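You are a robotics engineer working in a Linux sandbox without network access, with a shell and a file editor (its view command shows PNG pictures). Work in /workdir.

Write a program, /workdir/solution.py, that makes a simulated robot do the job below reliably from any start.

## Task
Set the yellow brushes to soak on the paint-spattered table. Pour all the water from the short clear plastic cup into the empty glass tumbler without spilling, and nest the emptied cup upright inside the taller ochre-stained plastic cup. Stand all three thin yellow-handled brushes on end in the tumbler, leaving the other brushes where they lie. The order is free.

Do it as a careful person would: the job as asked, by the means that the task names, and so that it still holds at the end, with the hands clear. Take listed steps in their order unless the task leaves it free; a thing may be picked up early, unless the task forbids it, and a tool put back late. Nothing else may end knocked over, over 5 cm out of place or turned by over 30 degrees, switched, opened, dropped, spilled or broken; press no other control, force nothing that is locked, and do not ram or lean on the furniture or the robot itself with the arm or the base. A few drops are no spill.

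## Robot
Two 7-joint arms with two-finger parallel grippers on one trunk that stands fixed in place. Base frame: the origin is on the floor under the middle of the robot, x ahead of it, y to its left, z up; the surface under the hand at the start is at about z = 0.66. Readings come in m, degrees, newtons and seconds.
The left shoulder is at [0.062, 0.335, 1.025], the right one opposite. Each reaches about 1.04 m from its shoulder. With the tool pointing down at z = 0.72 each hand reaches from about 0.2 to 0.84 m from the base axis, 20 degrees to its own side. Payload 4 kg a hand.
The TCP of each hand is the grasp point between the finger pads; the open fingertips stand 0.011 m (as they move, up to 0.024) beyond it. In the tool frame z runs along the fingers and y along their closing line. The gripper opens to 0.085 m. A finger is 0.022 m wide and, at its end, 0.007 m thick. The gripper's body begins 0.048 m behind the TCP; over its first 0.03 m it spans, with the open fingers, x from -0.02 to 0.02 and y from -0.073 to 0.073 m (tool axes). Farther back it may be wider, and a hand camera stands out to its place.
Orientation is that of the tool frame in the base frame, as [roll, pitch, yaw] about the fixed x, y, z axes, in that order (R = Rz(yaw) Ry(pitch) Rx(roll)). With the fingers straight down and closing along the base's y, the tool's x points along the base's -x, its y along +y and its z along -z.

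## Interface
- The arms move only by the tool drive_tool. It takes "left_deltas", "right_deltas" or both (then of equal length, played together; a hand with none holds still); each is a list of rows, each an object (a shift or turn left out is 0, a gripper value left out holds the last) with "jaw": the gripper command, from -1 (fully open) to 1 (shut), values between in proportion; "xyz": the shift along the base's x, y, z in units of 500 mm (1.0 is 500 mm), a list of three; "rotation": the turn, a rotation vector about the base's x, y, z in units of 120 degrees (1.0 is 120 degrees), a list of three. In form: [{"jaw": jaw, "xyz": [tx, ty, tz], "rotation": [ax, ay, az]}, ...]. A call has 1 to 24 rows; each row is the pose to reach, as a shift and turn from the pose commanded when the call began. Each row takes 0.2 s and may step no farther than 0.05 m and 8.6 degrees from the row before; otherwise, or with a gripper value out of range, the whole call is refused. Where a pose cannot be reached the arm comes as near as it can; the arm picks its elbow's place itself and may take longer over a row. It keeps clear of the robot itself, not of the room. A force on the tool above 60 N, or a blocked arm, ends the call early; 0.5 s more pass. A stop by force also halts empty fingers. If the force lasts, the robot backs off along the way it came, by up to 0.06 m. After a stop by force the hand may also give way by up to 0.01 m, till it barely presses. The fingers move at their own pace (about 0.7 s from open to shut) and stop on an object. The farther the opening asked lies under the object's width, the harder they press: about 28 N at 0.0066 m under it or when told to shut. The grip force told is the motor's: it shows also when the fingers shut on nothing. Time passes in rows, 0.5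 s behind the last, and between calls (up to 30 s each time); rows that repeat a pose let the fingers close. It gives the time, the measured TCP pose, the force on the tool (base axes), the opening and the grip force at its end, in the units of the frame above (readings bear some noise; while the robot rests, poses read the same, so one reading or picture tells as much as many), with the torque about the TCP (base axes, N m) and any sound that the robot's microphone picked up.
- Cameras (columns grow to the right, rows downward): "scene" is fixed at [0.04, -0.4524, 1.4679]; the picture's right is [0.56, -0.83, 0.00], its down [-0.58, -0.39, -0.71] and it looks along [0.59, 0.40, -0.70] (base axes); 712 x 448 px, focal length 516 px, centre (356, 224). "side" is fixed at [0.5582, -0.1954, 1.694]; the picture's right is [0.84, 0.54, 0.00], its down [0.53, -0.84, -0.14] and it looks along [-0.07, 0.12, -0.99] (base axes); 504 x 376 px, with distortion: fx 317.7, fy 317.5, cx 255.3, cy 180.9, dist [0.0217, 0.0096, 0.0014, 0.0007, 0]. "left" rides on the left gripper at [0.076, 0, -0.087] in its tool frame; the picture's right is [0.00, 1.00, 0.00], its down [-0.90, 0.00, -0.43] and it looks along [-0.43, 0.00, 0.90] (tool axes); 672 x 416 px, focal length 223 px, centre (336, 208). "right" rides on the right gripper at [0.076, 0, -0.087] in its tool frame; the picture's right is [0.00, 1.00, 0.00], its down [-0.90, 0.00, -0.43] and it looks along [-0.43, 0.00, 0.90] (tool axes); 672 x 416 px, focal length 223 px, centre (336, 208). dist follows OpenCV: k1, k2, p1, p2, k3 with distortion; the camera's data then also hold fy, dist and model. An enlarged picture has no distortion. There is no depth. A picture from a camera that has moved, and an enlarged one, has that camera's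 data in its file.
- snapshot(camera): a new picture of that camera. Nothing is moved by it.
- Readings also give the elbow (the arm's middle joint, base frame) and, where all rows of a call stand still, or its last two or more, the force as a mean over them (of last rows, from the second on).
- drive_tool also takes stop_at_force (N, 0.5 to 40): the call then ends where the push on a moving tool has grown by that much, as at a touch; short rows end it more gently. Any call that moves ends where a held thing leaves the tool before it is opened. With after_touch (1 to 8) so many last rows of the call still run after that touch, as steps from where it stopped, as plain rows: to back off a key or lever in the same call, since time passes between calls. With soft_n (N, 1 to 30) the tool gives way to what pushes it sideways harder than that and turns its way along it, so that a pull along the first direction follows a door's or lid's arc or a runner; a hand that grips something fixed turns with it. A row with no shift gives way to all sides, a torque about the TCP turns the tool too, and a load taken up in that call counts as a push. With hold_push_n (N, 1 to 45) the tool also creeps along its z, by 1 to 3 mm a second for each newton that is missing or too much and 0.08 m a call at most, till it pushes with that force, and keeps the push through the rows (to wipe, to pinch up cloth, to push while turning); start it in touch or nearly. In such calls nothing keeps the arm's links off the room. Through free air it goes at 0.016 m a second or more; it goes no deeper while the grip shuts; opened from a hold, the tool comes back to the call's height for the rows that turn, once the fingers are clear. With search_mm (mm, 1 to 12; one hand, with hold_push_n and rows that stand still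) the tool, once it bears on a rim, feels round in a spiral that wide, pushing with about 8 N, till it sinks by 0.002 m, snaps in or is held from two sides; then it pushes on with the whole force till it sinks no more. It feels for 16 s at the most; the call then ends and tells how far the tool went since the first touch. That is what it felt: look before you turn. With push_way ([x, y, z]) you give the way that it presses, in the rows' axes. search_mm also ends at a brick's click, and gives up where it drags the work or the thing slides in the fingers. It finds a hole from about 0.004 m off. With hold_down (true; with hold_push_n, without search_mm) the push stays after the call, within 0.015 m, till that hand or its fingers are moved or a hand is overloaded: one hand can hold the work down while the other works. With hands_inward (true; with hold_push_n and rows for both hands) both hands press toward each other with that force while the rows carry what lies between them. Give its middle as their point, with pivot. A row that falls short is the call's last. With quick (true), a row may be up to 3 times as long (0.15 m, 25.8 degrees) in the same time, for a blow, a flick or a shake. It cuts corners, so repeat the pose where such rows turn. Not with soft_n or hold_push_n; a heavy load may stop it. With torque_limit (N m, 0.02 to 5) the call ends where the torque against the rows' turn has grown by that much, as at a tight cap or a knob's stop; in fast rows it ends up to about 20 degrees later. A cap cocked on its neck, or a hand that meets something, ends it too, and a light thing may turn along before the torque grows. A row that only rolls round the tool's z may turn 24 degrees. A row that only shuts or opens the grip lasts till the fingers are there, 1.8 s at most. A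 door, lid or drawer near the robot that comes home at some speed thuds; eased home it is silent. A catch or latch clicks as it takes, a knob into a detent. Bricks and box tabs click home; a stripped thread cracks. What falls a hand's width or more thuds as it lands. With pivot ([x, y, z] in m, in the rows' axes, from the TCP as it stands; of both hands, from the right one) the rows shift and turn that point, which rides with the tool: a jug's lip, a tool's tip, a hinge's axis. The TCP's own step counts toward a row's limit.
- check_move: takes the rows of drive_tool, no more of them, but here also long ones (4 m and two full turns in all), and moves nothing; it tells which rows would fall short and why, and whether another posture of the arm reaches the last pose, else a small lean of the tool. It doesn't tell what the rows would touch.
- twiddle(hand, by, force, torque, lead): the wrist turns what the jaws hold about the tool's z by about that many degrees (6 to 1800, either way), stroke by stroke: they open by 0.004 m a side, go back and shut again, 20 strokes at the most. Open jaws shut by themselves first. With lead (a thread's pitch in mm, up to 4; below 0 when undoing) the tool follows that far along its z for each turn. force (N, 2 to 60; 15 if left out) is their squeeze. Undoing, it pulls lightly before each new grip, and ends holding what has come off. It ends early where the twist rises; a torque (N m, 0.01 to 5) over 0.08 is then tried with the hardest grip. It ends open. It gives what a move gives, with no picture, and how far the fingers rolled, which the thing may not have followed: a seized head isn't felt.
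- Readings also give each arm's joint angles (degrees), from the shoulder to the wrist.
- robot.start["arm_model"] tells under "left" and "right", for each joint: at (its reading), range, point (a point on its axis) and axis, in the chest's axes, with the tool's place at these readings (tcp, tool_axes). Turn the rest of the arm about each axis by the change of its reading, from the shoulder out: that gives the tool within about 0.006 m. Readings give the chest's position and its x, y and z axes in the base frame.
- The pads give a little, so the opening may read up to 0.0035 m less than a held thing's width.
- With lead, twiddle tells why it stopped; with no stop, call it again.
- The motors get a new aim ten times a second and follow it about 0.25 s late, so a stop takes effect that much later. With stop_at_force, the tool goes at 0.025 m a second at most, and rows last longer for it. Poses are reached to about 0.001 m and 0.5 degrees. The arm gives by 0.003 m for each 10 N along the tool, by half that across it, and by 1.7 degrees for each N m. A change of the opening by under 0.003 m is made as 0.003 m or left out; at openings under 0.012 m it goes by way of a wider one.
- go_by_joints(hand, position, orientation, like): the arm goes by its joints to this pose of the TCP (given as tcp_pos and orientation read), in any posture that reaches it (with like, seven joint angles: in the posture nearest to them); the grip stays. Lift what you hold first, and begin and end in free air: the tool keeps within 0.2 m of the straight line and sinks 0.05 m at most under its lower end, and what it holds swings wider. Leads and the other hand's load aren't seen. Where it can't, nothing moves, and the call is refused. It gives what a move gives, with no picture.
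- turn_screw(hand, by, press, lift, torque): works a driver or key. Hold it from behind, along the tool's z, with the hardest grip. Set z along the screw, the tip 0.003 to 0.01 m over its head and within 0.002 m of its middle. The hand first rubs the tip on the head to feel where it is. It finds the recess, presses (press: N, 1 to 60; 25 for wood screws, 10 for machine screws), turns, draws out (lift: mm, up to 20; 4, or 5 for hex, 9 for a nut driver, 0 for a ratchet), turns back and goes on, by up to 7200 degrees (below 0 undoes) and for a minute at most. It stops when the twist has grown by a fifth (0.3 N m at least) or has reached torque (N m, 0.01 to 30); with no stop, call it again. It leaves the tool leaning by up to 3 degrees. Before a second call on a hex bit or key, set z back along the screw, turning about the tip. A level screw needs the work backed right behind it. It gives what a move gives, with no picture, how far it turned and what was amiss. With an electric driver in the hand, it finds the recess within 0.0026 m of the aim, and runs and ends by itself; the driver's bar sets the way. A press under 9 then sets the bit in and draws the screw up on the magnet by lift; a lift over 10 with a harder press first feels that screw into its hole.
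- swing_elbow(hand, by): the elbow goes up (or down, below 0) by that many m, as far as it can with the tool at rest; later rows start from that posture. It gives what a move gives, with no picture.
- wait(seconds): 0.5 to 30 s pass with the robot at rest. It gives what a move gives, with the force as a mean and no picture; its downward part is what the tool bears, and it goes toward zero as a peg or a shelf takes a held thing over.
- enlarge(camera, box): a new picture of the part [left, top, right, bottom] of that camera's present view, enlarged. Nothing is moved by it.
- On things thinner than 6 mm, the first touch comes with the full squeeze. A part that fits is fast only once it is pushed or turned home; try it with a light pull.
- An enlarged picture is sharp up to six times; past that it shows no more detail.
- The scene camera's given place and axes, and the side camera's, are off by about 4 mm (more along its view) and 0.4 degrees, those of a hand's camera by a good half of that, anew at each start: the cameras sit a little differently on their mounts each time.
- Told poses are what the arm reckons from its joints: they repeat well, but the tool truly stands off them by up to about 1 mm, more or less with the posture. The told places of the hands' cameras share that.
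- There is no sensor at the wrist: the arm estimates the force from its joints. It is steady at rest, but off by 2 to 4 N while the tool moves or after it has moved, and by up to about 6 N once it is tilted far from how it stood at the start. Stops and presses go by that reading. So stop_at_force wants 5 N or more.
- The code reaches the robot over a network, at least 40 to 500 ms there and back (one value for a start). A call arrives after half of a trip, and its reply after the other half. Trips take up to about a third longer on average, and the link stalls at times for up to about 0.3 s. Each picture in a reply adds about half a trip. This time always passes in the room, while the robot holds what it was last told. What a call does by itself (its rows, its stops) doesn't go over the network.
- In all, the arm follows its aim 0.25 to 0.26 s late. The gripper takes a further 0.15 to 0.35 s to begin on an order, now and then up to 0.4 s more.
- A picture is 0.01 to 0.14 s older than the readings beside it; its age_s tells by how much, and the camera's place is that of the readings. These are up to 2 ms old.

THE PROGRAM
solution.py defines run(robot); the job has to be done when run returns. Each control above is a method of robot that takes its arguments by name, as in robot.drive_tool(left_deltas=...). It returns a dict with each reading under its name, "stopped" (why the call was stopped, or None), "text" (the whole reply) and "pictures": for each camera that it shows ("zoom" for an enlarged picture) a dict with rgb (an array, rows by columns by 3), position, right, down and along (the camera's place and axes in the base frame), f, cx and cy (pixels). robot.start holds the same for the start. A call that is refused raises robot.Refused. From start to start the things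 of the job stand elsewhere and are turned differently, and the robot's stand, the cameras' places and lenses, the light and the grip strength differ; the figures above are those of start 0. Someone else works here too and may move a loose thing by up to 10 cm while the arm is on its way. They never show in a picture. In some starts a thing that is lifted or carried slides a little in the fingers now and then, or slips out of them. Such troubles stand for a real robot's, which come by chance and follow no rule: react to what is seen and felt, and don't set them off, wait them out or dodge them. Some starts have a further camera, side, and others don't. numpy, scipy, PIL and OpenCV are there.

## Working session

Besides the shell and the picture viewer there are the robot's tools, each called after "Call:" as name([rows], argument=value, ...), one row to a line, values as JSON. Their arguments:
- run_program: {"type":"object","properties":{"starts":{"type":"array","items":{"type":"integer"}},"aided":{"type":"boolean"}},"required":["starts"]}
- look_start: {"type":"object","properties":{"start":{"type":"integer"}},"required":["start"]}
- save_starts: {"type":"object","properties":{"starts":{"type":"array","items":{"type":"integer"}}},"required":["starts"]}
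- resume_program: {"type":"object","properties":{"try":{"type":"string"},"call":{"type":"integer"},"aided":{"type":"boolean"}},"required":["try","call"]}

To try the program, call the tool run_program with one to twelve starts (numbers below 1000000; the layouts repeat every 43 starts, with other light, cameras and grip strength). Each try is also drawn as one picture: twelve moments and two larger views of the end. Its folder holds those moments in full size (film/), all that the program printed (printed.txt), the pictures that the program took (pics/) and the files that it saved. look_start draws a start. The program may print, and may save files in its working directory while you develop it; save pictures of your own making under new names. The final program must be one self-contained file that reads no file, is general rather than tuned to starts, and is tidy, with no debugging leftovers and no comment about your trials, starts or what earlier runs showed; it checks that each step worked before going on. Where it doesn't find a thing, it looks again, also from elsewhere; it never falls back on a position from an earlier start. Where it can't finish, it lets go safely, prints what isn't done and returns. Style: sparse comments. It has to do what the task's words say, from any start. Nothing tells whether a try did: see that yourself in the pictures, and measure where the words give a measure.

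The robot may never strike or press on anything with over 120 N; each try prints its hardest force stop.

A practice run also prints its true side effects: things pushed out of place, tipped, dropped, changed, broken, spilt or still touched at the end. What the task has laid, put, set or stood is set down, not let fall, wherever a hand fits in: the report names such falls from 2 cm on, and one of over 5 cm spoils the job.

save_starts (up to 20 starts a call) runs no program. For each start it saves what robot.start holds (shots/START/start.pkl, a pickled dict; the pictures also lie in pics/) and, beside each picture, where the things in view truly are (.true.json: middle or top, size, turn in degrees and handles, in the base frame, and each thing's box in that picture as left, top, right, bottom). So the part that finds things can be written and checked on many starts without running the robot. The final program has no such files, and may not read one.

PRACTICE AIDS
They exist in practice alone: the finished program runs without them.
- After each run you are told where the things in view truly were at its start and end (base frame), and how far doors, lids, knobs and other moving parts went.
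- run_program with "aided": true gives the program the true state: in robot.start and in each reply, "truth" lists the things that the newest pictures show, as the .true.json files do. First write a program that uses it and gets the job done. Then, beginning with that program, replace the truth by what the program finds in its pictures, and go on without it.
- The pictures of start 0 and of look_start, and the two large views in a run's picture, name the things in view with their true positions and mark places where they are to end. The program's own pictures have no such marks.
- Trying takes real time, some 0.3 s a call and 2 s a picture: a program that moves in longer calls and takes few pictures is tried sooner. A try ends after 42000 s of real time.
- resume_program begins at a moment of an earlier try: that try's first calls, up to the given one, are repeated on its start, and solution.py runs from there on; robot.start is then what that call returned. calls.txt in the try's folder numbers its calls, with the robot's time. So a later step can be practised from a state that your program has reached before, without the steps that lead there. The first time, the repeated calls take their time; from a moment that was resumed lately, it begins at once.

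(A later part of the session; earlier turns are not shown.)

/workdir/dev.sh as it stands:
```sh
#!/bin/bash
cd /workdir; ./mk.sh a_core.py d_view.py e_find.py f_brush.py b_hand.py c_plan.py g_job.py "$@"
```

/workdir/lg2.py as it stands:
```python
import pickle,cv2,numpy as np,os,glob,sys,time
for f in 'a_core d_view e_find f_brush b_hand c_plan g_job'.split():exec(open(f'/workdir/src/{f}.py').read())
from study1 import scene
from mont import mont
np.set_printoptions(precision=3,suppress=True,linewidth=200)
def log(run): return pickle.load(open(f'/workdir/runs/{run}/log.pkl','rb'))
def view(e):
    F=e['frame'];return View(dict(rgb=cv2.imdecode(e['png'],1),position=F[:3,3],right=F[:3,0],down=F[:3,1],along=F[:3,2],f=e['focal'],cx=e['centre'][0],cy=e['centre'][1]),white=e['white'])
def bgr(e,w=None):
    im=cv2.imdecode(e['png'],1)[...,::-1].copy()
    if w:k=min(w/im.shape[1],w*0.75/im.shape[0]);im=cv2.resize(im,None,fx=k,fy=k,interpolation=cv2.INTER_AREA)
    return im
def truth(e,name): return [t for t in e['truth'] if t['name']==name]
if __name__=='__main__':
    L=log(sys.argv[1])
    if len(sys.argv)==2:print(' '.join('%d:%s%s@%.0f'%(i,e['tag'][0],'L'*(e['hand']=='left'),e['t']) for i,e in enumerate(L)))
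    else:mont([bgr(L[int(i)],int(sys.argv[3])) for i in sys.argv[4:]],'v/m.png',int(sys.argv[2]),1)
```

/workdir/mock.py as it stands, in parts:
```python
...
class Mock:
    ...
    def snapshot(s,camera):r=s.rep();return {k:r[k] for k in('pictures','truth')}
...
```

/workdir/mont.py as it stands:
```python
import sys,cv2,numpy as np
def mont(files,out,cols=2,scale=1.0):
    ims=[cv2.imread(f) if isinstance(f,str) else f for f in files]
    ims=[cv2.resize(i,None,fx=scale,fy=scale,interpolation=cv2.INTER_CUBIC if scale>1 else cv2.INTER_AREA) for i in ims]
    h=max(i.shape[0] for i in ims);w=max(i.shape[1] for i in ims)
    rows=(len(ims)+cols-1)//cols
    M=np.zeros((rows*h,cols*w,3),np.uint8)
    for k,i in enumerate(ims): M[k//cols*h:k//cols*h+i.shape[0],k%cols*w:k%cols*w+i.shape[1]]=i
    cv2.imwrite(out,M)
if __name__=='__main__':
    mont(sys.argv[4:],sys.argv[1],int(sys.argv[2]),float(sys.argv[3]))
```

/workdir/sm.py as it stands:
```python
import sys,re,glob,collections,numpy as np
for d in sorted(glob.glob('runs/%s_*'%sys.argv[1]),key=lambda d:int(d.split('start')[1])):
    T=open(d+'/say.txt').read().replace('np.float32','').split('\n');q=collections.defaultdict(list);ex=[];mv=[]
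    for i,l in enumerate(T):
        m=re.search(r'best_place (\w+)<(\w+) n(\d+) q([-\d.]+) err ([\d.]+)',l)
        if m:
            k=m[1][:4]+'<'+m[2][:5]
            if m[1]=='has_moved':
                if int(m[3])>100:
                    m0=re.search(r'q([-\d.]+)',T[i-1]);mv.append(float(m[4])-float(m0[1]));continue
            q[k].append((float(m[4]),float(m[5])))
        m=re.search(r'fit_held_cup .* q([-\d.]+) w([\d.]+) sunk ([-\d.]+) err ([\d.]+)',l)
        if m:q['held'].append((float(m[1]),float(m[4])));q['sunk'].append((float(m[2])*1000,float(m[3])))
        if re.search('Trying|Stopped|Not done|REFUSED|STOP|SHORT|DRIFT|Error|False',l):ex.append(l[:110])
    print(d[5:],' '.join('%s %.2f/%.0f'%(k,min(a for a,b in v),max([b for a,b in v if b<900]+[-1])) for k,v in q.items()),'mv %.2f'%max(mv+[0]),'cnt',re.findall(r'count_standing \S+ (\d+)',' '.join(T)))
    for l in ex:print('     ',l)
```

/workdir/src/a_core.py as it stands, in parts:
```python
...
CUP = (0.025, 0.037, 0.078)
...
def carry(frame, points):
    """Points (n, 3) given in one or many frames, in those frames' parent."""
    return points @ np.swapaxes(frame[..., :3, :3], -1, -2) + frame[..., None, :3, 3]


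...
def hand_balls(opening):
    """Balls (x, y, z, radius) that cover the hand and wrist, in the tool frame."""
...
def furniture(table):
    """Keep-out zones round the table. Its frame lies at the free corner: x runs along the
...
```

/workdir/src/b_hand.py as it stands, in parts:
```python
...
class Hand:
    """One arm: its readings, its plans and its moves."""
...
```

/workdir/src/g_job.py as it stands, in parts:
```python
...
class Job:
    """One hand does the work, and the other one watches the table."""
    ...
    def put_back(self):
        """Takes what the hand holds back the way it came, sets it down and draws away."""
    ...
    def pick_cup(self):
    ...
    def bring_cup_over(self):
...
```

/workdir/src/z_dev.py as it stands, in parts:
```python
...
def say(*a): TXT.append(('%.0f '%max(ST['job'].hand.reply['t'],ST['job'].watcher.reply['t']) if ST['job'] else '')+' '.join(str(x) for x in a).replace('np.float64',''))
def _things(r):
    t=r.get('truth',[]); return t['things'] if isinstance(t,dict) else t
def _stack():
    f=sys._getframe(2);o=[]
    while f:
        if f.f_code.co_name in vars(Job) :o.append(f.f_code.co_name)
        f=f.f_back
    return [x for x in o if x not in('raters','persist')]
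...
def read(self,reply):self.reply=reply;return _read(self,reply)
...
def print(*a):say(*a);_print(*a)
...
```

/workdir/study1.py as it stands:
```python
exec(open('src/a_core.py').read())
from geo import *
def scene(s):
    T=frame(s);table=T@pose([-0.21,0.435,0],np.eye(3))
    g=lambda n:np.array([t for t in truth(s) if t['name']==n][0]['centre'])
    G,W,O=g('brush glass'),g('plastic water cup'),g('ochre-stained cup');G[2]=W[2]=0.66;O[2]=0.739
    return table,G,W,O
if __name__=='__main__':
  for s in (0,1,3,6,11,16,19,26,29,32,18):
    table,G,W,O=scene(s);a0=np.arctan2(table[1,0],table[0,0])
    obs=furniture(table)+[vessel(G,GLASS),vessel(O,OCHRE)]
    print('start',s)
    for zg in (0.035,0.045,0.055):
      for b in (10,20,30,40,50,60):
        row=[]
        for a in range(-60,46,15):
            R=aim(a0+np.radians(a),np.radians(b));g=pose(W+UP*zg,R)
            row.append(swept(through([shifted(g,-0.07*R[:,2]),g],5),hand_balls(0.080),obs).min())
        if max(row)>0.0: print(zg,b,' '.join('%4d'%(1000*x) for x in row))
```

```bash
cd /workdir && python3 sm.py 030; for s in 107 89; do echo; grep -v -E 'best_place|fit_held' runs/030_start$s/say.txt | cut -c1-130; done; ls runs/030_start89 runs/030_start89/film
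```

```text
030_start89 loca<prepa 0.56/2 loca<pick_ 0.53/1 pick<empty 0.52/1 has_<pick_ 0.11/64 held 0.35/5 sunk 7.20/1 has_<bring 0.77/2 has_<nest 0.56/1 sees<do_cu 0.58/5 has_<surve 0.80/3 mv 0.93 cnt []
      82 Trying again: the cup or the tumbler isn't where it was
      171 Trying again: FAKE in pour
      252 REFUSED go_by_joints it found no way there; nothing moved
      313 Trying again: FAKE in nest
      436 Stopped: FAKE barred
      462 Not done: standing the brushes
030_start95 loca<prepa 0.59/1 loca<pick_ 0.57/1 pick<empty 0.53/1 has_<pick_ 0.76/1 held 0.39/3 sunk 8.40/1 has_<bring 0.95/2 has_<nest 0.46/1 sees<do_cu 0.64/4 has_<surve 0.78/2 mv 0.00 cnt []
      174 Trying again: FAKE in pour
      309 REFUSED go_by_joints it found no way there; nothing moved
      309 REFUSED go_by_joints it found no way there; nothing moved
      336 Trying again: FAKE in nest
      470 Stopped: FAKE barred
      496 Not done: standing the brushes
030_start107 loca<prepa 0.58/2 loca<pick_ 0.52/2 pick<empty 0.49/2 has_<pick_ 0.46/5 held 0.38/4 sunk 6.80/3 has_<bring 0.57/2 has_<nest 0.56/3 sees<do_cu 0.63/3 has_<surve 0.61/5 mv 0.08 cnt []
      109 Trying again: no way for the arm from here
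      197 Trying again: FAKE in pour
      350 Trying again: FAKE in nest
      496 Stopped: FAKE barred
      518 Not done: standing the brushes

18 begin right ['post_watcher'] 300 cost 3.60 (min 3.60) [30, 1, 10, 90, -33, 66, -122] 0.4s
26 begin left ['viewpoints'] 9 cost 0.00 (min 0.00) [88, 17, 54, 125, 34, 34, 87] 0.2s
37 begin left ['viewpoints'] 7 cost 0.00 (min 0.00) [56, 18, 42, 95, -13, 67, 19] 0.5s
59 begin left ['viewpoints'] 7 cost 0.00 (min 0.00) [42, 27, 34, 95, -11, 35, 40] 0.1s
66 begin left ['viewpoints'] 9 cost 0.00 (min 0.00) [69, 14, 30, 125, 44, 40, 76] 0.4s
69 begin left ['viewpoints'] 9 cost 0.00 (min 0.00) [69, 14, 30, 124, 44, 40, 76] 0.1s
72 begin left ['viewpoints'] 9 cost 0.00 (min 0.00) [68, 14, 28, 124, 44, 40, 75] 0.1s
85 begin left ['pick_cup'] 91 cost -0.70 (min -0.95) [-1, 41, 12, 114, 88, -28, 114] 1.6s
109 Trying again: no way for the arm from here
115 begin left ['viewpoints'] 9 cost 0.00 (min 0.00) [4, 21, -52, 123, 64, 60, 56] 0.2s
127 begin left ['pick_cup'] 45 cost -0.54 (min -0.85) [15, 43, -15, 111, 89, 30, 70] 1.3s
197 Trying again: FAKE in pour
204 begin left ['viewpoints'] 9 cost 0.00 (min 0.00) [18, 16, -32, 123, 58, 53, 61] 0.5s
217 begin left ['pick_cup'] 93 cost -0.25 (min -0.65) [23, 43, -5, 107, 76, 30, 73] 1.4s
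306 begin left ['nest'] 15 cost -1.76 (min -1.76) [18, 41, -30, 114, 116, 62, 42] 6.2s
329 begin left ['put_back'] 1 cost 0.00 (min 0.00) [9, 54, -30, 76, 54, 80, 53] 6.6s
350 Trying again: FAKE in nest
363 begin left ['viewpoints'] 3 cost 0.00 (min 0.00) [19, 54, -28, 48, 39, 106, 35] 0.9s
391 begin left ['pick_cup'] 71 cost 0.12 (min -0.65) [3, 48, -33, 108, -94, -50, -142] 1.7s
414 begin left ['nest'] 6 cost -1.40 (min -1.52) [-4, 56, -63, 118, -59, -90, -158] 1.2s
436 begin left ['viewpoints'] 10 cost 0.00 (min 0.00) [-10, 54, -76, 78, -102, -72, 3] 0.6s
444 begin left ['viewpoints'] 7 cost 0.00 (min 0.00) [-13, 43, -61, 69, -148, -87, -101] 0.2s
444 find_brushes survey<next_brush [((0.167), 0.9), ((0.191), 1.1)]
467 begin left ['pick_brush'] 52 cost -30.16 (min -30.42) [-12, 65, -67, 100, -113, -65, 12] 0.3s
467 confirm 0.191 0.140 1.0
470 confirm 0.191 0.140 0.0
496 begin left ['stand_brush'] 149 cost -0.98 (min -1.50) [78, 55, 48, 118, -118, -44, 31] 3.7s
496 Stopped: FAKE barred
518 Done: pouring the water
518 Done: nesting the cup
518 Not done: standing the brushes

20 begin left ['post_watcher'] 171 cost 3.60 (min 3.60) [-107, 25, -123, 100, -9, 66, -98] 0.7s
27 begin right ['viewpoints'] 10 cost 0.00 (min 0.00) [-38, 21, -60, 128, 26, 8, 146] 0.2s
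34 begin right ['viewpoints'] 12 cost 0.00 (min 0.00) [-32, 20, -62, 100, 15, 66, 42] 0.2s
53 begin right ['viewpoints'] 12 cost 0.00 (min 0.00) [-32, 21, -57, 108, 47, 49, 11] 0.1s
62 begin right ['viewpoints'] 10 cost 0.00 (min 0.00) [-29, 18, -58, 128, 49, 10, 146] 0.1s
64 begin right ['viewpoints'] 10 cost 0.00 (min 0.00) [-29, 18, -58, 128, 49, 10, 146] 0.1s
66 begin right ['viewpoints'] 10 cost 0.00 (min 0.00) [-29, 18, -58, 128, 49, 10, 146] 0.1s
80 begin right ['pick_cup'] 161 cost -0.59 (min -1.04) [56, 44, 34, 115, 17, 3, 104] 1.7s
82 Trying again: the cup or the tumbler isn't where it was
90 begin right ['viewpoints'] 10 cost 0.00 (min 0.00) [37, 12, 33, 130, 106, -27, 65] 0.6s
108 begin right ['pick_cup'] 980 cost -0.41 (min -1.21) [55, 44, 33, 115, 32, 3, 89] 4.6s
171 Trying again: FAKE in pour
174 begin right ['viewpoints'] 10 cost 0.00 (min 0.00) [78, 26, 27, 106, 33, 42, 88] 0.2s
190 begin right ['pick_cup'] 780 cost -0.52 (min -1.02) [54, 62, 32, 66, 3, 67, 59] 3.9s
252 REFUSED go_by_joints it found no way there; nothing moved
266 begin right ['nest'] 17 cost -1.95 (min -1.95) [38, 35, -10, 120, 87, 67, 24] 3.5s
290 begin right ['put_back'] 1 cost 0.00 (min 0.00) [19, 30, 0, 124, 67, -12, 119] 3.4s
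313 Trying again: FAKE in nest
322 begin right ['viewpoints'] 7 cost 0.00 (min 0.00) [47, 27, 56, 108, -61, 59, -80] 0.2s
339 begin right ['pick_cup'] 462 cost 0.06 (min -0.65) [58, 55, 34, 86, 7, 46, 70] 2.5s
367 begin right ['nest'] 17 cost -1.95 (min -1.95) [72, 47, 40, 104, 44, 53, 32] 3.2s
382 begin right ['viewpoints'] 12 cost 0.00 (min 0.00) [37, 23, 19, 97, 25, 52, 30] 0.1s
386 begin right ['viewpoints'] 12 cost 0.00 (min 0.00) [43, 5, 17, 108, -1, 61, -11] 0.1s
386 find_brushes survey<next_brush [((0.167), 1.4), ((0.191), 1.1), ((0.258), 1.2)]
413 begin right ['pick_brush'] 71 cost -39.38 (min -39.38) [68, 42, 35, 113, -39, 37, -152] 0.3s
413 confirm 0.258 0.170 -0.2
415 confirm 0.258 0.170 0.5
436 begin right ['stand_brush'] 190 cost -0.63 (min -1.50) [75, 41, 12, 122, -77, -65, 20] 3.9s
436 Stopped: FAKE barred
462 Done: pouring the water
462 Done: nesting the cup
462 Not done: standing the brushes
runs/030_start89:
calls.txt
film
film.png
log.pkl
pics
printed.txt
say.txt
solution.py

runs/030_start89/film:
00_0s.png
01_24s.png
02_58s.png
03_76s.png
04_102s.png
05_129s.png
06_161s.png
07_206s.png
08_259s.png
09_310s.png
10_382s.png
11_462s.png
```

View /workdir/runs/030_start89/film.png

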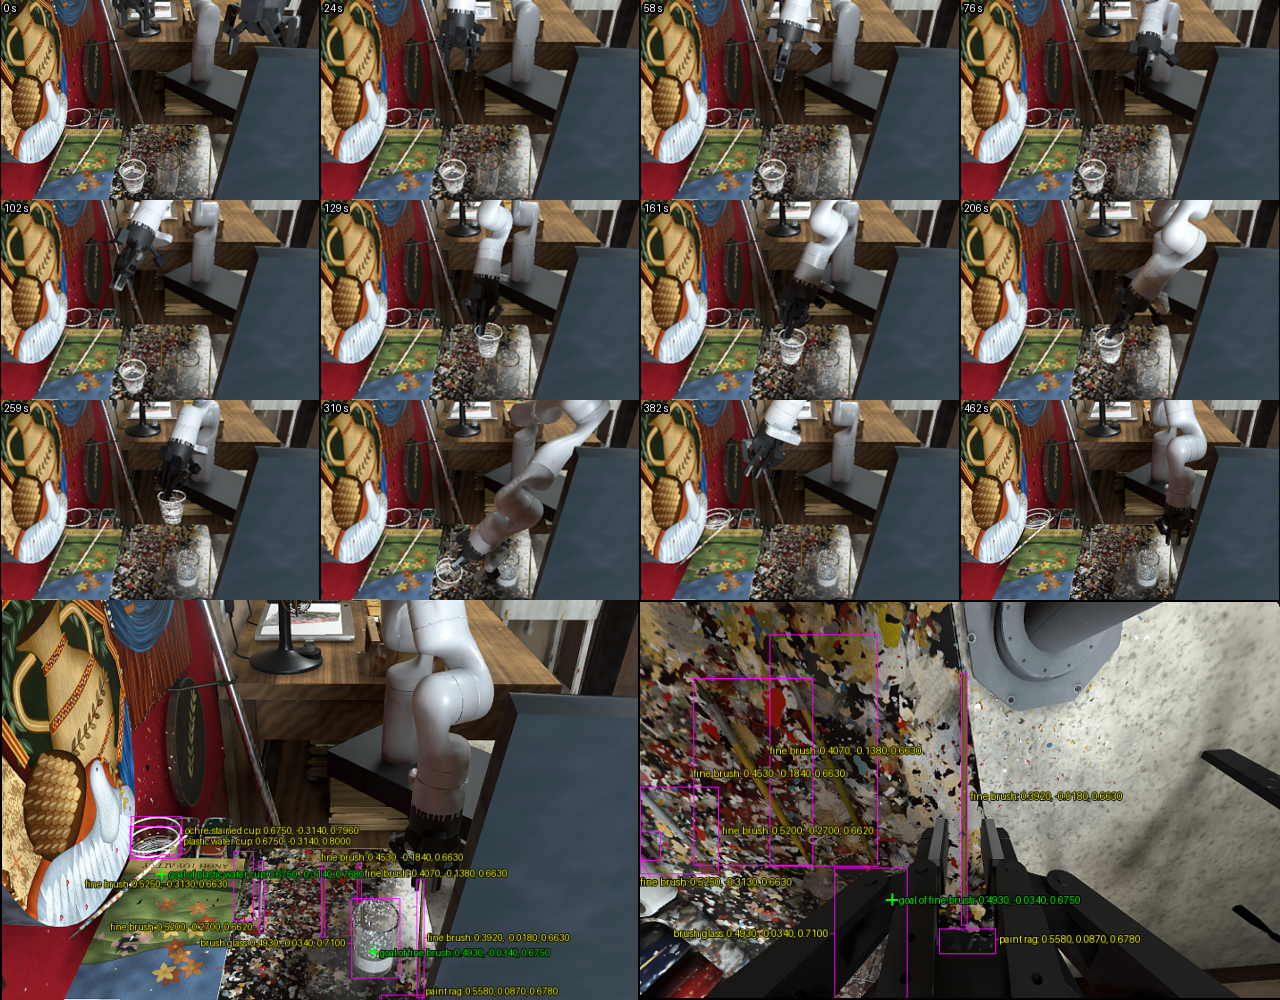

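```bash
cd /workdir && cat > t39.py <<'EOF'
from lg2 import *
for run in sys.argv[1:]:
    L=log(run);last={}
    for i,e in enumerate(L):
        for t in e['truth']:
            if t['name'] in('picture card','wicker basket') or t['name']=='fine brush' and t['centre'][2]>0.82:
                k=(t['name'],t['size'][0]);c=np.r_[t['centre'],t['yaw']/100]
                if k in last and np.abs(c-last[k][0]).max()>0.006:print(run,k,last[k][1:],'->',(i,e['tag'][:2],e['t']),last[k][0],c)
                last[k]=(c,i,e['tag'][:2],e['t'])
EOF
python3 t39.py 030_start89 030_start107 030_start95; grep -v enlarge runs/030_start89/calls.txt | awk '$2>262 && $2<325' | tr '\n' ';'; python3 - <<'EOF'
import cv2,numpy as np
ims=[cv2.imread('/workdir/runs/030_start89/film/'+f) for f in('08_259s.png','09_310s.png','10_382s.png')]
print(ims[0].shape)
h,w=ims[0].shape[:2]
cv2.imwrite('/workdir/v/m.png',np.hstack([cv2.resize(i[int(h*.35):,int(w*.1):int(w*.7)],None,fx=1.2,fy=1.2) for i in ims]))
EOF
```

```text
030_start89 ('fine brush', 0.224) (59, ['check_cup', 'check_cup'], 347.1) -> (60, ['check_cup', 'check_cup'], 350.3) [ 0.709 -0.181  0.849  0.32 ] [ 0.71  -0.182  0.853  0.31 ]
030_start89 ('fine brush', 0.224) (60, ['check_cup', 'check_cup'], 350.3) -> (61, ['check_cup', 'check_cup'], 350.3) [ 0.71  -0.182  0.853  0.31 ] [ 0.714 -0.188  0.853  0.31 ]
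030_start89 ('fine brush', 0.224) (61, ['check_cup', 'check_cup'], 350.3) -> (62, ['check_cup', 'check_cup'], 367.1) [ 0.714 -0.188  0.853  0.31 ] [ 0.742 -0.243  0.849  0.2  ]
030_start107 ('fine brush', 0.224) (65, ['check_cup', 'check_cup'], 403.9) -> (66, ['check_cup', 'check_cup'], 403.9) [0.732 0.273 0.853 0.77 ] [0.743 0.27  0.852 0.75 ]
030_start107 ('fine brush', 0.224) (66, ['check_cup', 'check_cup'], 403.9) -> (67, ['check_cup', 'check_cup'], 413.6) [0.743 0.27  0.852 0.75 ] [0.797 0.253 0.849 0.65 ]
193 263.0 s go_by_joints;194 265.9 s go_by_joints;195 265.9 s check_move;199 269.5 s drive_tool;201 272.5 s drive_tool;202 277.7 s go_by_joints;203 279.5 s go_by_joints;204 282.6 s go_by_joints;205 286.3 s go_by_joints;206 290.0 s go_by_joints;207 290.1 s check_move;208 290.9 s go_by_joints;209 291.7 s go_by_joints;210 293.4 s go_by_joints;211 295.0 s go_by_joints;212 296.2 s go_by_joints;213 297.7 s go_by_joints;214 299.0 s go_by_joints;215 300.3 s go_by_joints;216 301.6 s go_by_joints;217 302.9 s go_by_joints;218 304.3 s go_by_joints;219 305.7 s go_by_joints;220 308.2 s drive_tool;221 309.6 s drive_tool;222 311.2 s drive_tool;223 313.2 s drive_tool;224 317.9 s go_by_joints;225 322.4 s go_by_joints;(400, 640, 3)
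```

View /workdir/v/m.png

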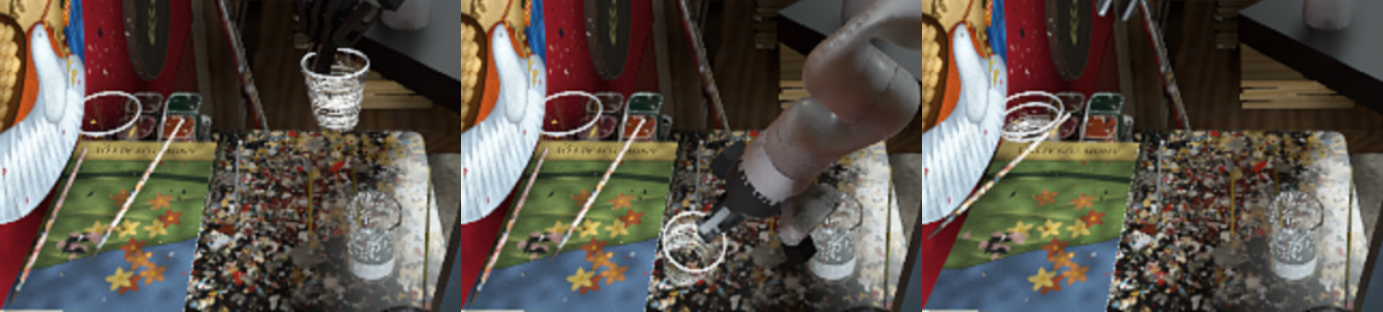

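```bash
cd /workdir && cat > t40.py <<'EOF'
from lg2 import *
for run,idx in(('030_start89',range(56,62)),('030_start107',range(61,67))):
    L=log(run)
    card=[t for e in L for t in e['truth'] if t['name']=='picture card'][0];print(card)
    for i in idx:
        e=L[i];T=e['table'];I=np.linalg.inv(T);F=furniture(T);B=hand_balls(0.008);c=carry(e['pose'],B[:,:3])
        d=F[4](c)-B[:,3];k=np.argmin(d)
        cup=truth(e,'plastic water cup');cd=truth(e,'picture card')
        print(i,e['tag'][:3],e['hand'],'%.0f'%e['t'],'tcp',(I@e['pose'])[:3,3],'z',(I@e['pose'])[:3,2],'x',(I@e['pose'])[:3,0],'card gap %.3f'%d[k],B[k],carry(I,c[k][None])[0],cup and carry(I,np.array([cup[0]['centre']]))[0],cd and (cd[0]['centre'],cd[0]['yaw']))
    print(carry(I,np.array([card['centre']])))
EOF
python3 t40.py; python3 lg2.py 030_start89 3 440 58 59 60 61 57 56
```

```text
{'name': 'picture card', 'centre': [0.747, -0.155, 0.845], 'size': [0.232, 0.16, 0.001], 'yaw': -135.0, 'tilt': 0, 'foot_top_z': [0.844, 0.846]}
56 ['pick_cup', 'empty_and_nest', 'do_cup'] right 341 tcp [ 0.267 -0.251  0.771] z [-0.113 -0.527 -0.842] x [ 0.377  0.762 -0.527] card gap 0.039 [ 0.     0.037 -0.05   0.019] [ 0.307 -0.239  0.817] [ 0.287 -0.29   0.699] []
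57 ['has_moved', 'pick_cup', 'empty_and_nest'] left 341 tcp [ 0.267 -0.251  0.771] z [-0.113 -0.527 -0.842] x [ 0.377  0.762 -0.527] card gap 0.039 [ 0.     0.037 -0.05   0.019] [ 0.307 -0.239  0.817] [ 0.287 -0.29   0.699] ([0.747, -0.155, 0.845], -135.0)
58 ['check_cup', 'check_cup', 'pick_cup'] right 345 tcp [ 0.262 -0.275  0.734] z [-0.115 -0.527 -0.842] x [ 0.385  0.758 -0.527] card gap 0.014 [-0.042  0.008 -0.1    0.021] [ 0.265 -0.257  0.841] [ 0.289 -0.291  0.7  ] []
59 ['check_cup', 'check_cup', 'pick_cup'] right 347 tcp [ 0.262 -0.275  0.758] z [-0.114 -0.528 -0.842] x [ 0.376  0.761 -0.528] card gap 0.018 [-0.042  0.008 -0.1    0.021] [ 0.265 -0.257  0.865] [ 0.288 -0.29   0.724] []
60 ['check_cup', 'check_cup', 'pick_cup'] right 350 tcp [ 0.262 -0.245  0.849] z [-0.115 -0.527 -0.842] x [ 0.382  0.759 -0.527] card gap 0.023 [-0.007  0.007  0.021  0.005] [ 0.263 -0.265  0.836] [ 0.287 -0.261  0.814] ([0.747, -0.155, 0.849], -135.0)
61 ['check_cup', 'check_cup', 'nest'] right 350 tcp [ 0.262 -0.245  0.849] z [-0.115 -0.527 -0.842] x [ 0.382  0.759 -0.527] card gap 0.023 [-0.007  0.007  0.021  0.005] [ 0.263 -0.265  0.836] [ 0.287 -0.261  0.814] ([0.747, -0.155, 0.849], -135.0)
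[[ 0.373 -0.372  0.845]]
{'name': 'picture card', 'centre': [0.738, 0.318, 0.845], 'size': [0.232, 0.16, 0.001], 'yaw': -90.0, 'tilt': 0, 'foot_top_z': [0.844, 0.846]}
61 ['pick_cup', 'empty_and_nest', 'do_cup'] left 394 tcp [ 0.31  -0.242  0.772] z [ 0.304 -0.438 -0.846] x [-0.645  0.559 -0.521] card gap 0.025 [ 0.    -0.052 -0.072  0.02 ] [ 0.252 -0.247  0.838] [ 0.305 -0.284  0.699] ([0.738, 0.318, 0.845], -90.0)
62 ['has_moved', 'pick_cup', 'empty_and_nest'] right 394 tcp [ 0.31  -0.242  0.772] z [ 0.304 -0.438 -0.846] x [-0.645  0.559 -0.521] card gap 0.025 [ 0.    -0.052 -0.072  0.02 ] [ 0.252 -0.247  0.838] [ 0.305 -0.284  0.699] ([0.738, 0.318, 0.845], -90.0)
63 ['check_cup', 'check_cup', 'pick_cup'] left 398 tcp [ 0.324 -0.262  0.734] z [ 0.312 -0.445 -0.84 ] x [-0.64   0.555 -0.531] card gap 0.024 [-0.042 -0.008 -0.1    0.021] [ 0.314 -0.247  0.841] [ 0.305 -0.286  0.7  ] ([0.738, 0.318, 0.845], -90.0)
64 ['check_cup', 'check_cup', 'pick_cup'] left 401 tcp [ 0.324 -0.262  0.757] z [ 0.3   -0.447 -0.843] x [-0.64   0.56  -0.525] card gap 0.012 [ 0.    -0.052 -0.072  0.02 ] [ 0.266 -0.266  0.824] [ 0.305 -0.285  0.723] ([0.738, 0.318, 0.845], -90.0)
65 ['check_cup', 'check_cup', 'pick_cup'] left 404 tcp [ 0.324 -0.233  0.849] z [ 0.309 -0.441 -0.843] x [-0.64   0.559 -0.527] card gap 0.036 [-0.007 -0.007  0.021  0.005] [ 0.33  -0.251  0.836] [ 0.305 -0.256  0.814] ([0.738, 0.318, 0.849], -90.0)
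66 ['check_cup', 'check_cup', 'nest'] left 404 tcp [ 0.324 -0.233  0.849] z [ 0.309 -0.441 -0.843] x [-0.64   0.559 -0.527] card gap 0.036 [-0.007 -0.007  0.021  0.005] [ 0.33  -0.251  0.836] [ 0.305 -0.256  0.814] ([0.738, 0.318, 0.849], -90.0)
[[ 0.374 -0.37   0.845]]
```

View /workdir/v/m.png

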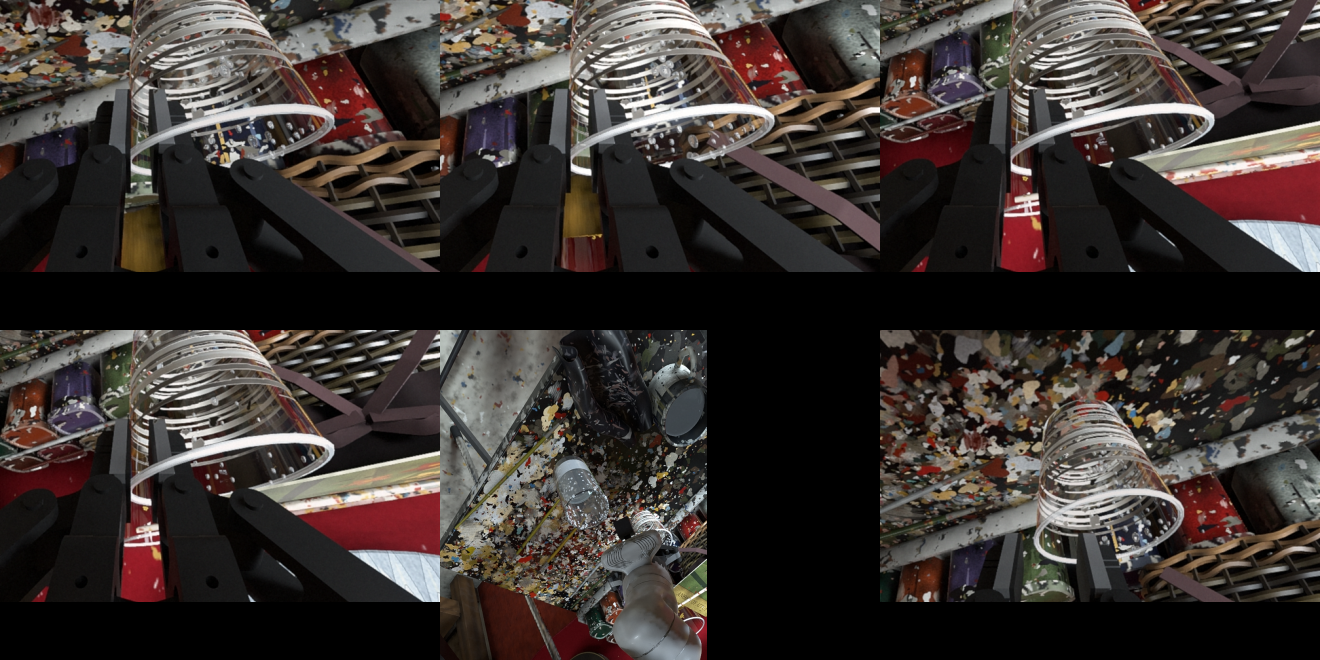

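```bash
cd /workdir && cat > t41.py <<'EOF'
from lg2 import *
for run in sys.argv[1:]:
    L=log(run);last=None;I=np.linalg.inv(L[-1]['table'])
    for i,e in enumerate(L):
        for t in truth(e,'plastic water cup')[:1]:
            c=carry(I,np.array([t['centre']]))[0]
            if c[2]<0.705 and (last is None or np.abs(c-last).max()>0.0025):print(run,i,e['tag'][:3],'%.0f'%e['t'],c,t['yaw'],t.get('tilt'));last=c
EOF
python3 t41.py 030_start89 030_start107 030_start95 025_start29; python3 - <<'EOF'
from lg2 import *
o=[]
for n in range(33):
    T,G,W,O=scene(n);I=np.linalg.inv(T);o.append(carry(I,np.array([W]))[0][:2])
o=np.array(o);print(o.min(0),o.max(0));print(o[np.argsort(o[:,1])[:6]])
EOF
```

```text
030_start89 0 ['settle_cameras', 'prepare'] 0 [ 0.305 -0.263  0.699] -135.0 0
030_start89 28 ['locate', 'pick_cup', 'empty_and_nest'] 174 [ 0.309 -0.273  0.699] -145.0 0
030_start89 52 ['locate', 'pick_cup', 'empty_and_nest'] 322 [ 0.287 -0.29   0.699] -163.0 0
030_start107 0 ['settle_cameras', 'prepare'] 0 [ 0.306 -0.262  0.699] -90.0 0
030_start107 18 ['locate', 'pick_cup', 'empty_and_nest'] 115 [ 0.303 -0.272  0.699] -74.0 0
030_start107 39 ['check_cup', 'check_cup', 'pick_cup'] 224 [ 0.305 -0.275  0.7  ] -83.0 1
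030_start107 57 ['locate', 'pick_cup', 'empty_and_nest'] 363 [ 0.305 -0.284  0.699] -91.0 0
030_start95 0 ['settle_cameras', 'prepare'] 0 [ 0.315 -0.244  0.699] -144.0 0
030_start95 54 ['check_cup', 'check_cup', 'pick_cup'] 361 [ 0.318 -0.245  0.7  ] -150.0 2
025_start29 0 ['settle_cameras', 'prepare'] 0 [ 0.309 -0.246  0.699] 51.0 0
[ 0.288 -0.265] [ 0.35  -0.204]
[[ 0.305 -0.265]
 [ 0.305 -0.265]
 [ 0.305 -0.265]
 [ 0.305 -0.265]
 [ 0.305 -0.265]
 [ 0.305 -0.265]]
```

```bash
cd /workdir && cat > src/z_test3.py <<'EOF'

def _cup(tag):
    j=ST['job'];r=j.robot.snapshot(camera=j.hand.name);I=np.linalg.inv(j.table)
    for t in _things(r):
        if t['name']=='plastic water cup':say('   CUP',tag,carry(I,np.array([t['centre']]))[0].round(4),t['yaw'],t.get('tilt'),'tcp',(I@j.hand.pose)[:3,3].round(4),'z',(I@j.hand.pose)[:3,2].round(2),j.hand.opening,j.hand.reply[j.hand.name+'_ft_force'])
_send=Hand.send
def send(self,rows,**k):
    r=_send(self,rows,**k);_cup(str(_stack()[:1])+str(r));return r
Hand.send=send
def do_cup(self):
    for _ in range(2):
        self.pick_cup();self.put_back()
Job.do_cup=do_cup
Job.do_brushes=lambda self:None
EOF
./dev.sh z_dev.py z_test3.py
```

```text
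(no output)
```

Call:
run_program(starts=[46], aided=true)

```text
start 46: the program ran to its end; ended at 175 s after 113 calls; force stops 0; side effects: none; picture: runs/031_start46/film.png
truly, at the start (base frame, m): plastic water cup middle [0.622, -0.127, 0.699], turned -135.0 degrees; brush glass middle [0.544, -0.065, 0.71], turned -143.0 degrees; ochre-stained cup middle [0.675, -0.315, 0.796], turned -135.0 degrees; fine brush middle [0.392, -0.018, 0.663], turned 35.0 degrees; fine brush middle [0.407, -0.138, 0.663], turned -135.0 degrees; fine brush middle [0.453, -0.184, 0.663], turned -135.0 degrees; waterfall panel middle [0.536, -0.487, 1.274], turned -135.0 degrees; pale lily slat middle [0.636, 0.296, 0.981], turned -45.0 degrees; square-headed lily slat middle [0.576, 0.356, 0.982], turned -45.0 degrees; grape slat middle [0.699, 0.233, 0.98], turned -45.0 degrees; coppered lily slat middle [0.518, 0.413, 0.979], turned -45.0 degrees; oval painted panel middle [0.798, -0.223, 1.15], turned -135.0 degrees; water lily slat middle [0.462, 0.469, 0.979], turned -45.0 degrees; fine brush middle [0.709, -0.181, 0.849], turned 32.0 degrees
truly, at the end (base frame, m): plastic water cup middle [0.624, -0.125, 0.699], turned -136.0 degrees; brush glass middle [0.544, -0.065, 0.71], turned -143.0 degrees; ochre-stained cup middle [0.675, -0.315, 0.796], turned -135.0 degrees; fine brush middle [0.392, -0.018, 0.663], turned 35.0 degrees; fine brush middle [0.407, -0.138, 0.663], turned -135.0 degrees; fine brush middle [0.453, -0.184, 0.663], turned -135.0 degrees; dark blue pot lid middle [0.692, -0.221, 0.736], turned -137.0 degrees; green earth pot lid middle [0.638, -0.275, 0.736], turned -133.0 degrees; fine brush middle [0.709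, -0.181, 0.849], turned 32.0 degrees; dark blue paint pot middle [0.692, -0.221, 0.706], turned -137.0 degrees; green earth paint pot middle [0.638, -0.275, 0.706], turned -133.0 degrees; red pot lid middle [0.734, -0.179, 0.736], turned -134.0 degrees; wicker basket middle [0.745, -0.163, 0.792], turned -133.0 degrees; red paint pot middle [0.734, -0.179, 0.706], turned -134.0 degrees; violet pot lid middle [0.596, -0.318, 0.736], turned -136.0 degrees; picture card middle [0.747, -0.155, 0.845], turned -135.0 degrees
Not done: pouring the water
Not done: nesting the cup
Not done: standing the brushes
```

```bash
cd /workdir && grep -E "CUP|fit_held" runs/031_start46/say.txt | cut -c1-190; echo; grep -E "fit_held" runs/030_start89/say.txt | awk '{print $1,$4,$5,$7}' | tr '\n' ';'
```

```text
96    CUP ['pick_cup']None [ 0.3051 -0.2617  0.699 ] -135.0 0 tcp [ 0.1906 -0.1587  0.9534] z [ 0.57 -0.09 -0.82] 0.0239 [0.2, -0.2, 1.4]
106    CUP ['pick_cup']None [ 0.3051 -0.2617  0.699 ] -135.0 0 tcp [ 0.2632 -0.252   0.7723] z [ 0.29 -0.45 -0.84] 0.0239 [-1.0, 0.3, -0.6]
110    CUP ['pick_cup']None [ 0.3051 -0.2617  0.699 ] -135.0 0 tcp [ 0.2772 -0.2711  0.7335] z [ 0.29 -0.45 -0.84] 0.0239 [0.9, 0.6, 0.0]
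111    CUP ['pick_cup']None [ 0.3065 -0.2617  0.7   ] -135.0 1 tcp [ 0.2774 -0.2711  0.7344] z [ 0.29 -0.45 -0.85] 0.0088 [0.1, -0.8, -0.1]
111 fit_held_cup check_cup<pick_cup q0.55 w0.0088 sunk -0.4 err 0.3
114    CUP ['advance']None [ 0.3065 -0.2617  0.723 ] -134.0 2 tcp [ 0.2773 -0.271   0.7573] z [ 0.29 -0.46 -0.84] 0.0088 [1.5, -0.5, -1.0]
114 fit_held_cup check_cup<pick_cup q0.56 w0.0088 sunk -0.1 err 1.2
118    CUP ['advance']None [ 0.3058 -0.2327  0.813 ] -135.0 1 tcp [ 0.2772 -0.2419  0.8485] z [ 0.29 -0.45 -0.84] 0.0088 [-0.2, 0.6, -1.2]
118 fit_held_cup check_cup<pick_cup q0.57 w0.0088 sunk 0.0 err 1.2
123    CUP ['put_back']None [ 0.3065 -0.2617  0.704 ] -134.0 2 tcp [ 0.277  -0.2721  0.7385] z [ 0.3  -0.45 -0.84] 0.0088 [0.7, -0.5, -0.7]
125    CUP ['put_back']None [ 0.3065 -0.2617  0.7   ] -135.0 1 tcp [ 0.2775 -0.2708  0.7344] z [ 0.29 -0.45 -0.84] 0.0088 [0.4, -0.4, 0.4]
127    CUP ['let_go']None [ 0.3065 -0.2617  0.699 ] -136.0 0 tcp [ 0.2775 -0.2708  0.7335] z [ 0.28 -0.45 -0.84] 0.0196 [1.1, -0.2, -0.8]
130    CUP ['put_back']None [ 0.3065 -0.2617  0.699 ] -136.0 0 tcp [ 0.2607 -0.2435  0.784 ] z [ 0.29 -0.45 -0.84] 0.0196 [0.6, -2.2, -1.6]
140    CUP ['pick_cup']None [ 0.3065 -0.2617  0.699 ] -136.0 0 tcp [ 0.19   -0.1584  0.9534] z [ 0.58 -0.1  -0.81] 0.0239 [0.9, 0.4, 0.5]
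150    CUP ['pick_cup']None [ 0.3065 -0.2617  0.699 ] -136.0 0 tcp [ 0.2645 -0.251   0.772 ] z [ 0.3  -0.45 -0.84] 0.0236 [0.0, -0.5, -0.3]
154    CUP ['pick_cup']None [ 0.3065 -0.2617  0.699 ] -136.0 0 tcp [ 0.2789 -0.2708  0.7335] z [ 0.29 -0.45 -0.84] 0.0236 [0.5, -0.3, -0.3]
156    CUP ['pick_cup']None [ 0.3079 -0.2617  0.7   ] -136.0 1 tcp [ 0.2788 -0.2712  0.7338] z [ 0.29 -0.45 -0.84] 0.0088 [-0.4, -0.2, 0.3]
156 fit_held_cup check_cup<pick_cup q0.55 w0.0088 sunk -1.5 err 0.3
159    CUP ['advance']None [ 0.3072 -0.261   0.724 ] -136.0 1 tcp [ 0.2786 -0.2712  0.7583] z [ 0.29 -0.45 -0.84] 0.0088 [-1.0, -1.2, -1.7]
159 fit_held_cup check_cup<pick_cup q0.55 w0.0088 sunk -0.2 err 0.8
162    CUP ['advance']None [ 0.3079 -0.232   0.814 ] -136.0 1 tcp [ 0.2791 -0.2419  0.848 ] z [ 0.29 -0.45 -0.84] 0.0088 [0.4, -1.6, -1.4]
162 fit_held_cup check_cup<pick_cup q0.57 w0.0088 sunk -0.7 err 1.1
168    CUP ['put_back']None [ 0.3058 -0.2624  0.704 ] -136.0 2 tcp [ 0.2777 -0.2722  0.7378] z [ 0.29 -0.45 -0.84] 0.0088 [0.9, -1.2, -0.8]
170    CUP ['put_back']None [ 0.3086 -0.261   0.7   ] -136.0 1 tcp [ 0.2793 -0.2712  0.7337] z [ 0.29 -0.45 -0.84] 0.0088 [0.0, -1.3, -1.7]
172    CUP ['let_go']None [ 0.3079 -0.2617  0.699 ] -136.0 0 tcp [ 0.2794 -0.2711  0.7337] z [ 0.29 -0.45 -0.84] 0.02 [0.0, -1.0, -1.7]
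175    CUP ['put_back']None [ 0.3079 -0.2617  0.699 ] -136.0 0 tcp [ 0.2621 -0.244   0.7837] z [ 0.29 -0.45 -0.84] 0.02 [0.7, -1.3, -0.8]

115 q0.48 w0.0088 0.5;116 q0.48 w0.0085 0.3;120 q0.48 w0.0079 1.3;131 q0.47 w0.0079 0.2;136 q0.42 w0.0079 0.3;138 q0.43 w0.0079 0.8;141 q0.47 w0.0079 0.9;144 q0.47 w0.0079 1.0;196 q0.54 w0.0088 0.0;198 q0.54 w0.0085 -0.1;201 q0.54 w0.0085 0.0;215 q0.49 w0.0085 -0.8;219 q0.53 w0.0085 -0.5;222 q0.44 w0.0085 -0.8;224 q0.51 w0.0085 -0.4;227 q0.49 w0.0085 -0.1;230 q0.48 w0.0085 -0.3;232 q0.52 w0.0085 -0.5;235 q0.52 w0.0085 -0.6;237 q0.46 w0.0085 0.4;252 q0.48 w0.0085 -0.6;266 q0.35 w0.0076 -0.7;270 q0.35 w0.0076 -1.1;345 q0.46 w0.0088 -0.6;347 q0.51 w0.0088 -0.5;350 q0.54 w0.0088 0.0;350 q0.54 w0.0088 -0.0;367 q0.47 w0.0072 -0.8;371 q0.44 w0.0072 -0.5;373 q0.41 w0.0072 -1.6;
```

```bash
cd /workdir && python3 - <<'EOF'
s=open('src/z_test3.py').read()
s=s.replace("""        self.pick_cup();self.put_back()
""","""        self.pick_cup()
        try:self.bring_cup_over()
        except Failed as f:
            say('F',f);pickle.dump((self.hand.q,self.hand.pose,self.held,self.table,self.places,self.watcher.q,self.watcher.pose),open('noway.pkl','wb'))
        _cup('over');self.put_back()
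""").replace("j.hand.opening,j.hand.reply","np.degrees(j.hand.q).round().astype(int).tolist(),j.hand.opening,j.hand.reply")
s+='''
_trace=Hand.trace
def trace(self,path):
    _trace(self,path)
    if _stack()[0]=='put_back':_cup('traced')
Hand.trace=trace
'''
open('src/z_test3.py','w').write(s)
EOF
./dev.sh z_dev.py z_test3.py
```

```text
(no output)
```

Call:
run_program(starts=[107], aided=true)

```text
start 107: the program ran to its end; ended at 135 s after 91 calls; force stops 0; side effects: spilled 6 ml or g; something was spilt; picture: runs/032_start107/film.png
truly, at the start (base frame, m): plastic water cup middle [0.63, 0.25, 0.699], turned -90.0 degrees; brush glass middle [0.52, 0.27, 0.71], turned -90.0 degrees; ochre-stained cup middle [0.8, 0.155, 0.796], turned -90.0 degrees; fine brush middle [0.425, 0.063, 0.663], turned 75.0 degrees; fine brush middle [0.485, 0.09, 0.663], turned -90.0 degrees; fine brush middle [0.547, 0.137, 0.663], turned 72.0 degrees; grape slat middle [0.429, 0.559, 0.98], turned 0.0 degrees; pale lily slat middle [0.341, 0.559, 0.981], turned 0.0 degrees; square-headed lily slat middle [0.256, 0.559, 0.982], turned 0.0 degrees; coppered lily slat middle [0.174, 0.559, 0.979], turned 0.0 degrees; oval painted panel middle [0.822, 0.306, 1.15], turned -90.0 degrees; fine brush middle [0.73, 0.273, 0.849], turned 77.0 degrees; picture card middle [0.738, 0.318, 0.845], turned -90.0 degrees; water lily slat middle [0.095, 0.559, 0.979], turned 0.0 degrees; paint rag middle [0.433, 0.356, 0.678], its own corners [[0.351, 0.341, 0.658], [0.487, 0.314, 0.662], [0.51, 0.36, 0.664], [0.38, 0.394, 0.661]], 35% lying open; rinsing mug middle [0.51, 0.424, 0.696], turned 135.0 degrees
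truly, at the end (base frame, m): plastic water cup middle [0.587, 0.286, 0.699], turned 87.0 degrees; brush glass middle [0.518, 0.273, 0.71], turned -84.0 degrees; ochre-stained cup middle [0.8, 0.155, 0.796], turned -90.0 degrees; fine brush middle [0.425, 0.063, 0.663], turned 75.0 degrees; fine brush middle [0.485, 0.09, 0.663], turned -90.0 degrees; fine brush middle [0.547, 0.137, 0.663], turned 72.0 degrees; fine brush middle [0.73, 0.273, 0.849], turned 77.0 degrees; wicker basket middle [0.742, 0.312, 0.792], turned -88.0 degrees; picture card middle [0.738, 0.318, 0.845], turned -90.0 degrees; red pot lid middle [0.746, 0.292, 0.736], turned -89.0 degrees; white pot lid middle [0.746, 0.352, 0.736], turned -91.0 degrees; dark blue pot lid middle [0.746, 0.233, 0.736], turned -92.0 degrees; red paint pot middle [0.746, 0.292, 0.706], turned -89.0 degrees; white paint pot middle [0.746, 0.352, 0.706], turned -91.0 degrees; dark blue paint pot middle [0.746, 0.233, 0.706], turned -92.0 degrees; rinsing mug middle [0.51, 0.424, 0.696], turned 135.0 degrees
Stopped: stopped in row 10 (left hand): the held thing left the tool; the commanded pose is now the measured one
Not done: pouring the water
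Not done: nesting the cup
Not done: standing the brushes
```

```bash
cd /workdir && grep -E "CUP|fit_held|^[0-9]+ F|STOP|SHORT|begin.*pick" runs/032_start107/say.txt | cut -c1-210; grep -v enlarge runs/032_start107/calls.txt | tail -32 | tr '\n' ';'
```

```text
96    CUP ['pick_cup']None [ 0.307 -0.262  0.699] -90.0 0 tcp [ 0.1677 -0.0301  0.8878] z [ 0.41 -0.55 -0.72] [29, 46, -54, 115, 72, 87, 147] 0.0241 [-0.2, -2.4, -0.2]
108 begin left ['pick_cup'] 92 cost -0.73 (min -0.94) [4, 41, 19, 114, 87, -33, 113] 1.0s
111    CUP ['pick_cup']None [ 0.307 -0.262  0.699] -90.0 0 tcp [ 0.3503 -0.2514  0.7721] z [-0.29 -0.45 -0.84] [5, 46, 18, 112, 81, -32, 118] 0.0241 [-1.6, -1.6, 0.9]
114    CUP ['pick_cup']None [ 0.307 -0.262  0.699] -90.0 0 tcp [ 0.3363 -0.2718  0.733 ] z [-0.29 -0.45 -0.84] [6, 52, 16, 108, 75, -32, 121] 0.0241 [0.0, -0.1, 1.9]
116    CUP ['pick_cup']None [ 0.307 -0.263  0.7  ] -88.0 1 tcp [ 0.3365 -0.272   0.7342] z [-0.29 -0.45 -0.84] [6, 52, 16, 108, 76, -32, 121] 0.0088 [0.5, -0.1, 3.8]
116 fit_held_cup check_cup<pick_cup q0.50 w0.0088 sunk -0.7 err 0.6
118    CUP ['advance']None [ 0.307 -0.263  0.723] -89.0 1 tcp [ 0.3367 -0.2716  0.7571] z [-0.29 -0.45 -0.84] [6, 49, 16, 108, 81, -31, 116] 0.0088 [-1.4, -2.0, -0.2]
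118 fit_held_cup check_cup<pick_cup q0.48 w0.0088 sunk -1.4 err 0.3
118 STOP drive_tool stopped in row 10 (left hand): the held thing left the tool; the commanded pose is now the measured one
121    CUP ['advance']stopped in row 10 (left hand): the held thing left the tool; the commanded pose is now the measured one [ 0.351 -0.228  0.699] 82.0 0 tcp [ 0.337  -0.242   0.8486] z [-0.29 -0.45 -0.84] [8
123    CUP ['give_up']None [ 0.339 -0.23   0.699] 100.0 0 tcp [ 0.3368 -0.2719  0.8486] z [-0.29 -0.45 -0.84] [9, 38, 21, 107, 103, -33, 92] 0.0 [-0.9, -1.6, -0.8]
127    CUP ['give_up']None [ 0.339 -0.23   0.699] 100.0 0 tcp [ 0.3372 -0.2719  0.791 ] z [-0.29 -0.45 -0.84] [6, 44, 16, 108, 90, -30, 107] 0.0 [-1.1, -1.4, 1.0]
130    CUP ['give_up']None [ 0.34  -0.221  0.699] 99.0 0 tcp [ 0.3367 -0.2725  0.7338] z [-0.29 -0.45 -0.84] [5, 52, 15, 108, 76, -31, 121] 0.0 [0.0, -1.9, 4.0]
132    CUP ['let_go']None [ 0.342 -0.22   0.699] 91.0 0 tcp [ 0.3367 -0.2721  0.7335] z [-0.29 -0.45 -0.84] [5, 52, 15, 108, 76, -31, 121] 0.0201 [-0.7, -1.6, 3.0]
134    CUP ['give_up']None [ 0.343 -0.219  0.699] 87.0 0 tcp [ 0.3549 -0.2447  0.7838] z [-0.29 -0.45 -0.84] [4, 44, 17, 113, 84, -32, 116] 0.0201 [-0.1, -2.2, 0.4]
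44 80.8 s go_by_joints;49 85.1 s go_by_joints;50 87.5 s go_by_joints;51 90.1 s go_by_joints;52 91.9 s go_by_joints;57 96.4 s drive_tool;58 96.6 s snapshot;59 100.0 s go_by_joints;60 102.3 s go_by_joints;61 105.3 s go_by_joints;62 107.8 s go_by_joints;63 108.0 s check_move;67 110.7 s drive_tool;68 110.8 s snapshot;72 113.8 s drive_tool;73 113.9 s snapshot;74 115.5 s drive_tool;75 115.6 s snapshot;77 117.8 s drive_tool;78 118.0 s snapshot;80 121.2 s drive_tool;81 121.4 s snapshot;82 122.9 s drive_tool;83 123.1 s snapshot;84 126.6 s drive_tool;85 126.8 s snapshot;86 130.3 s drive_tool;87 130.5 s snapshot;88 132.2 s drive_tool;89 132.4 s snapshot;90 134.5 s drive_tool;91 134.7 s snapshot;
```

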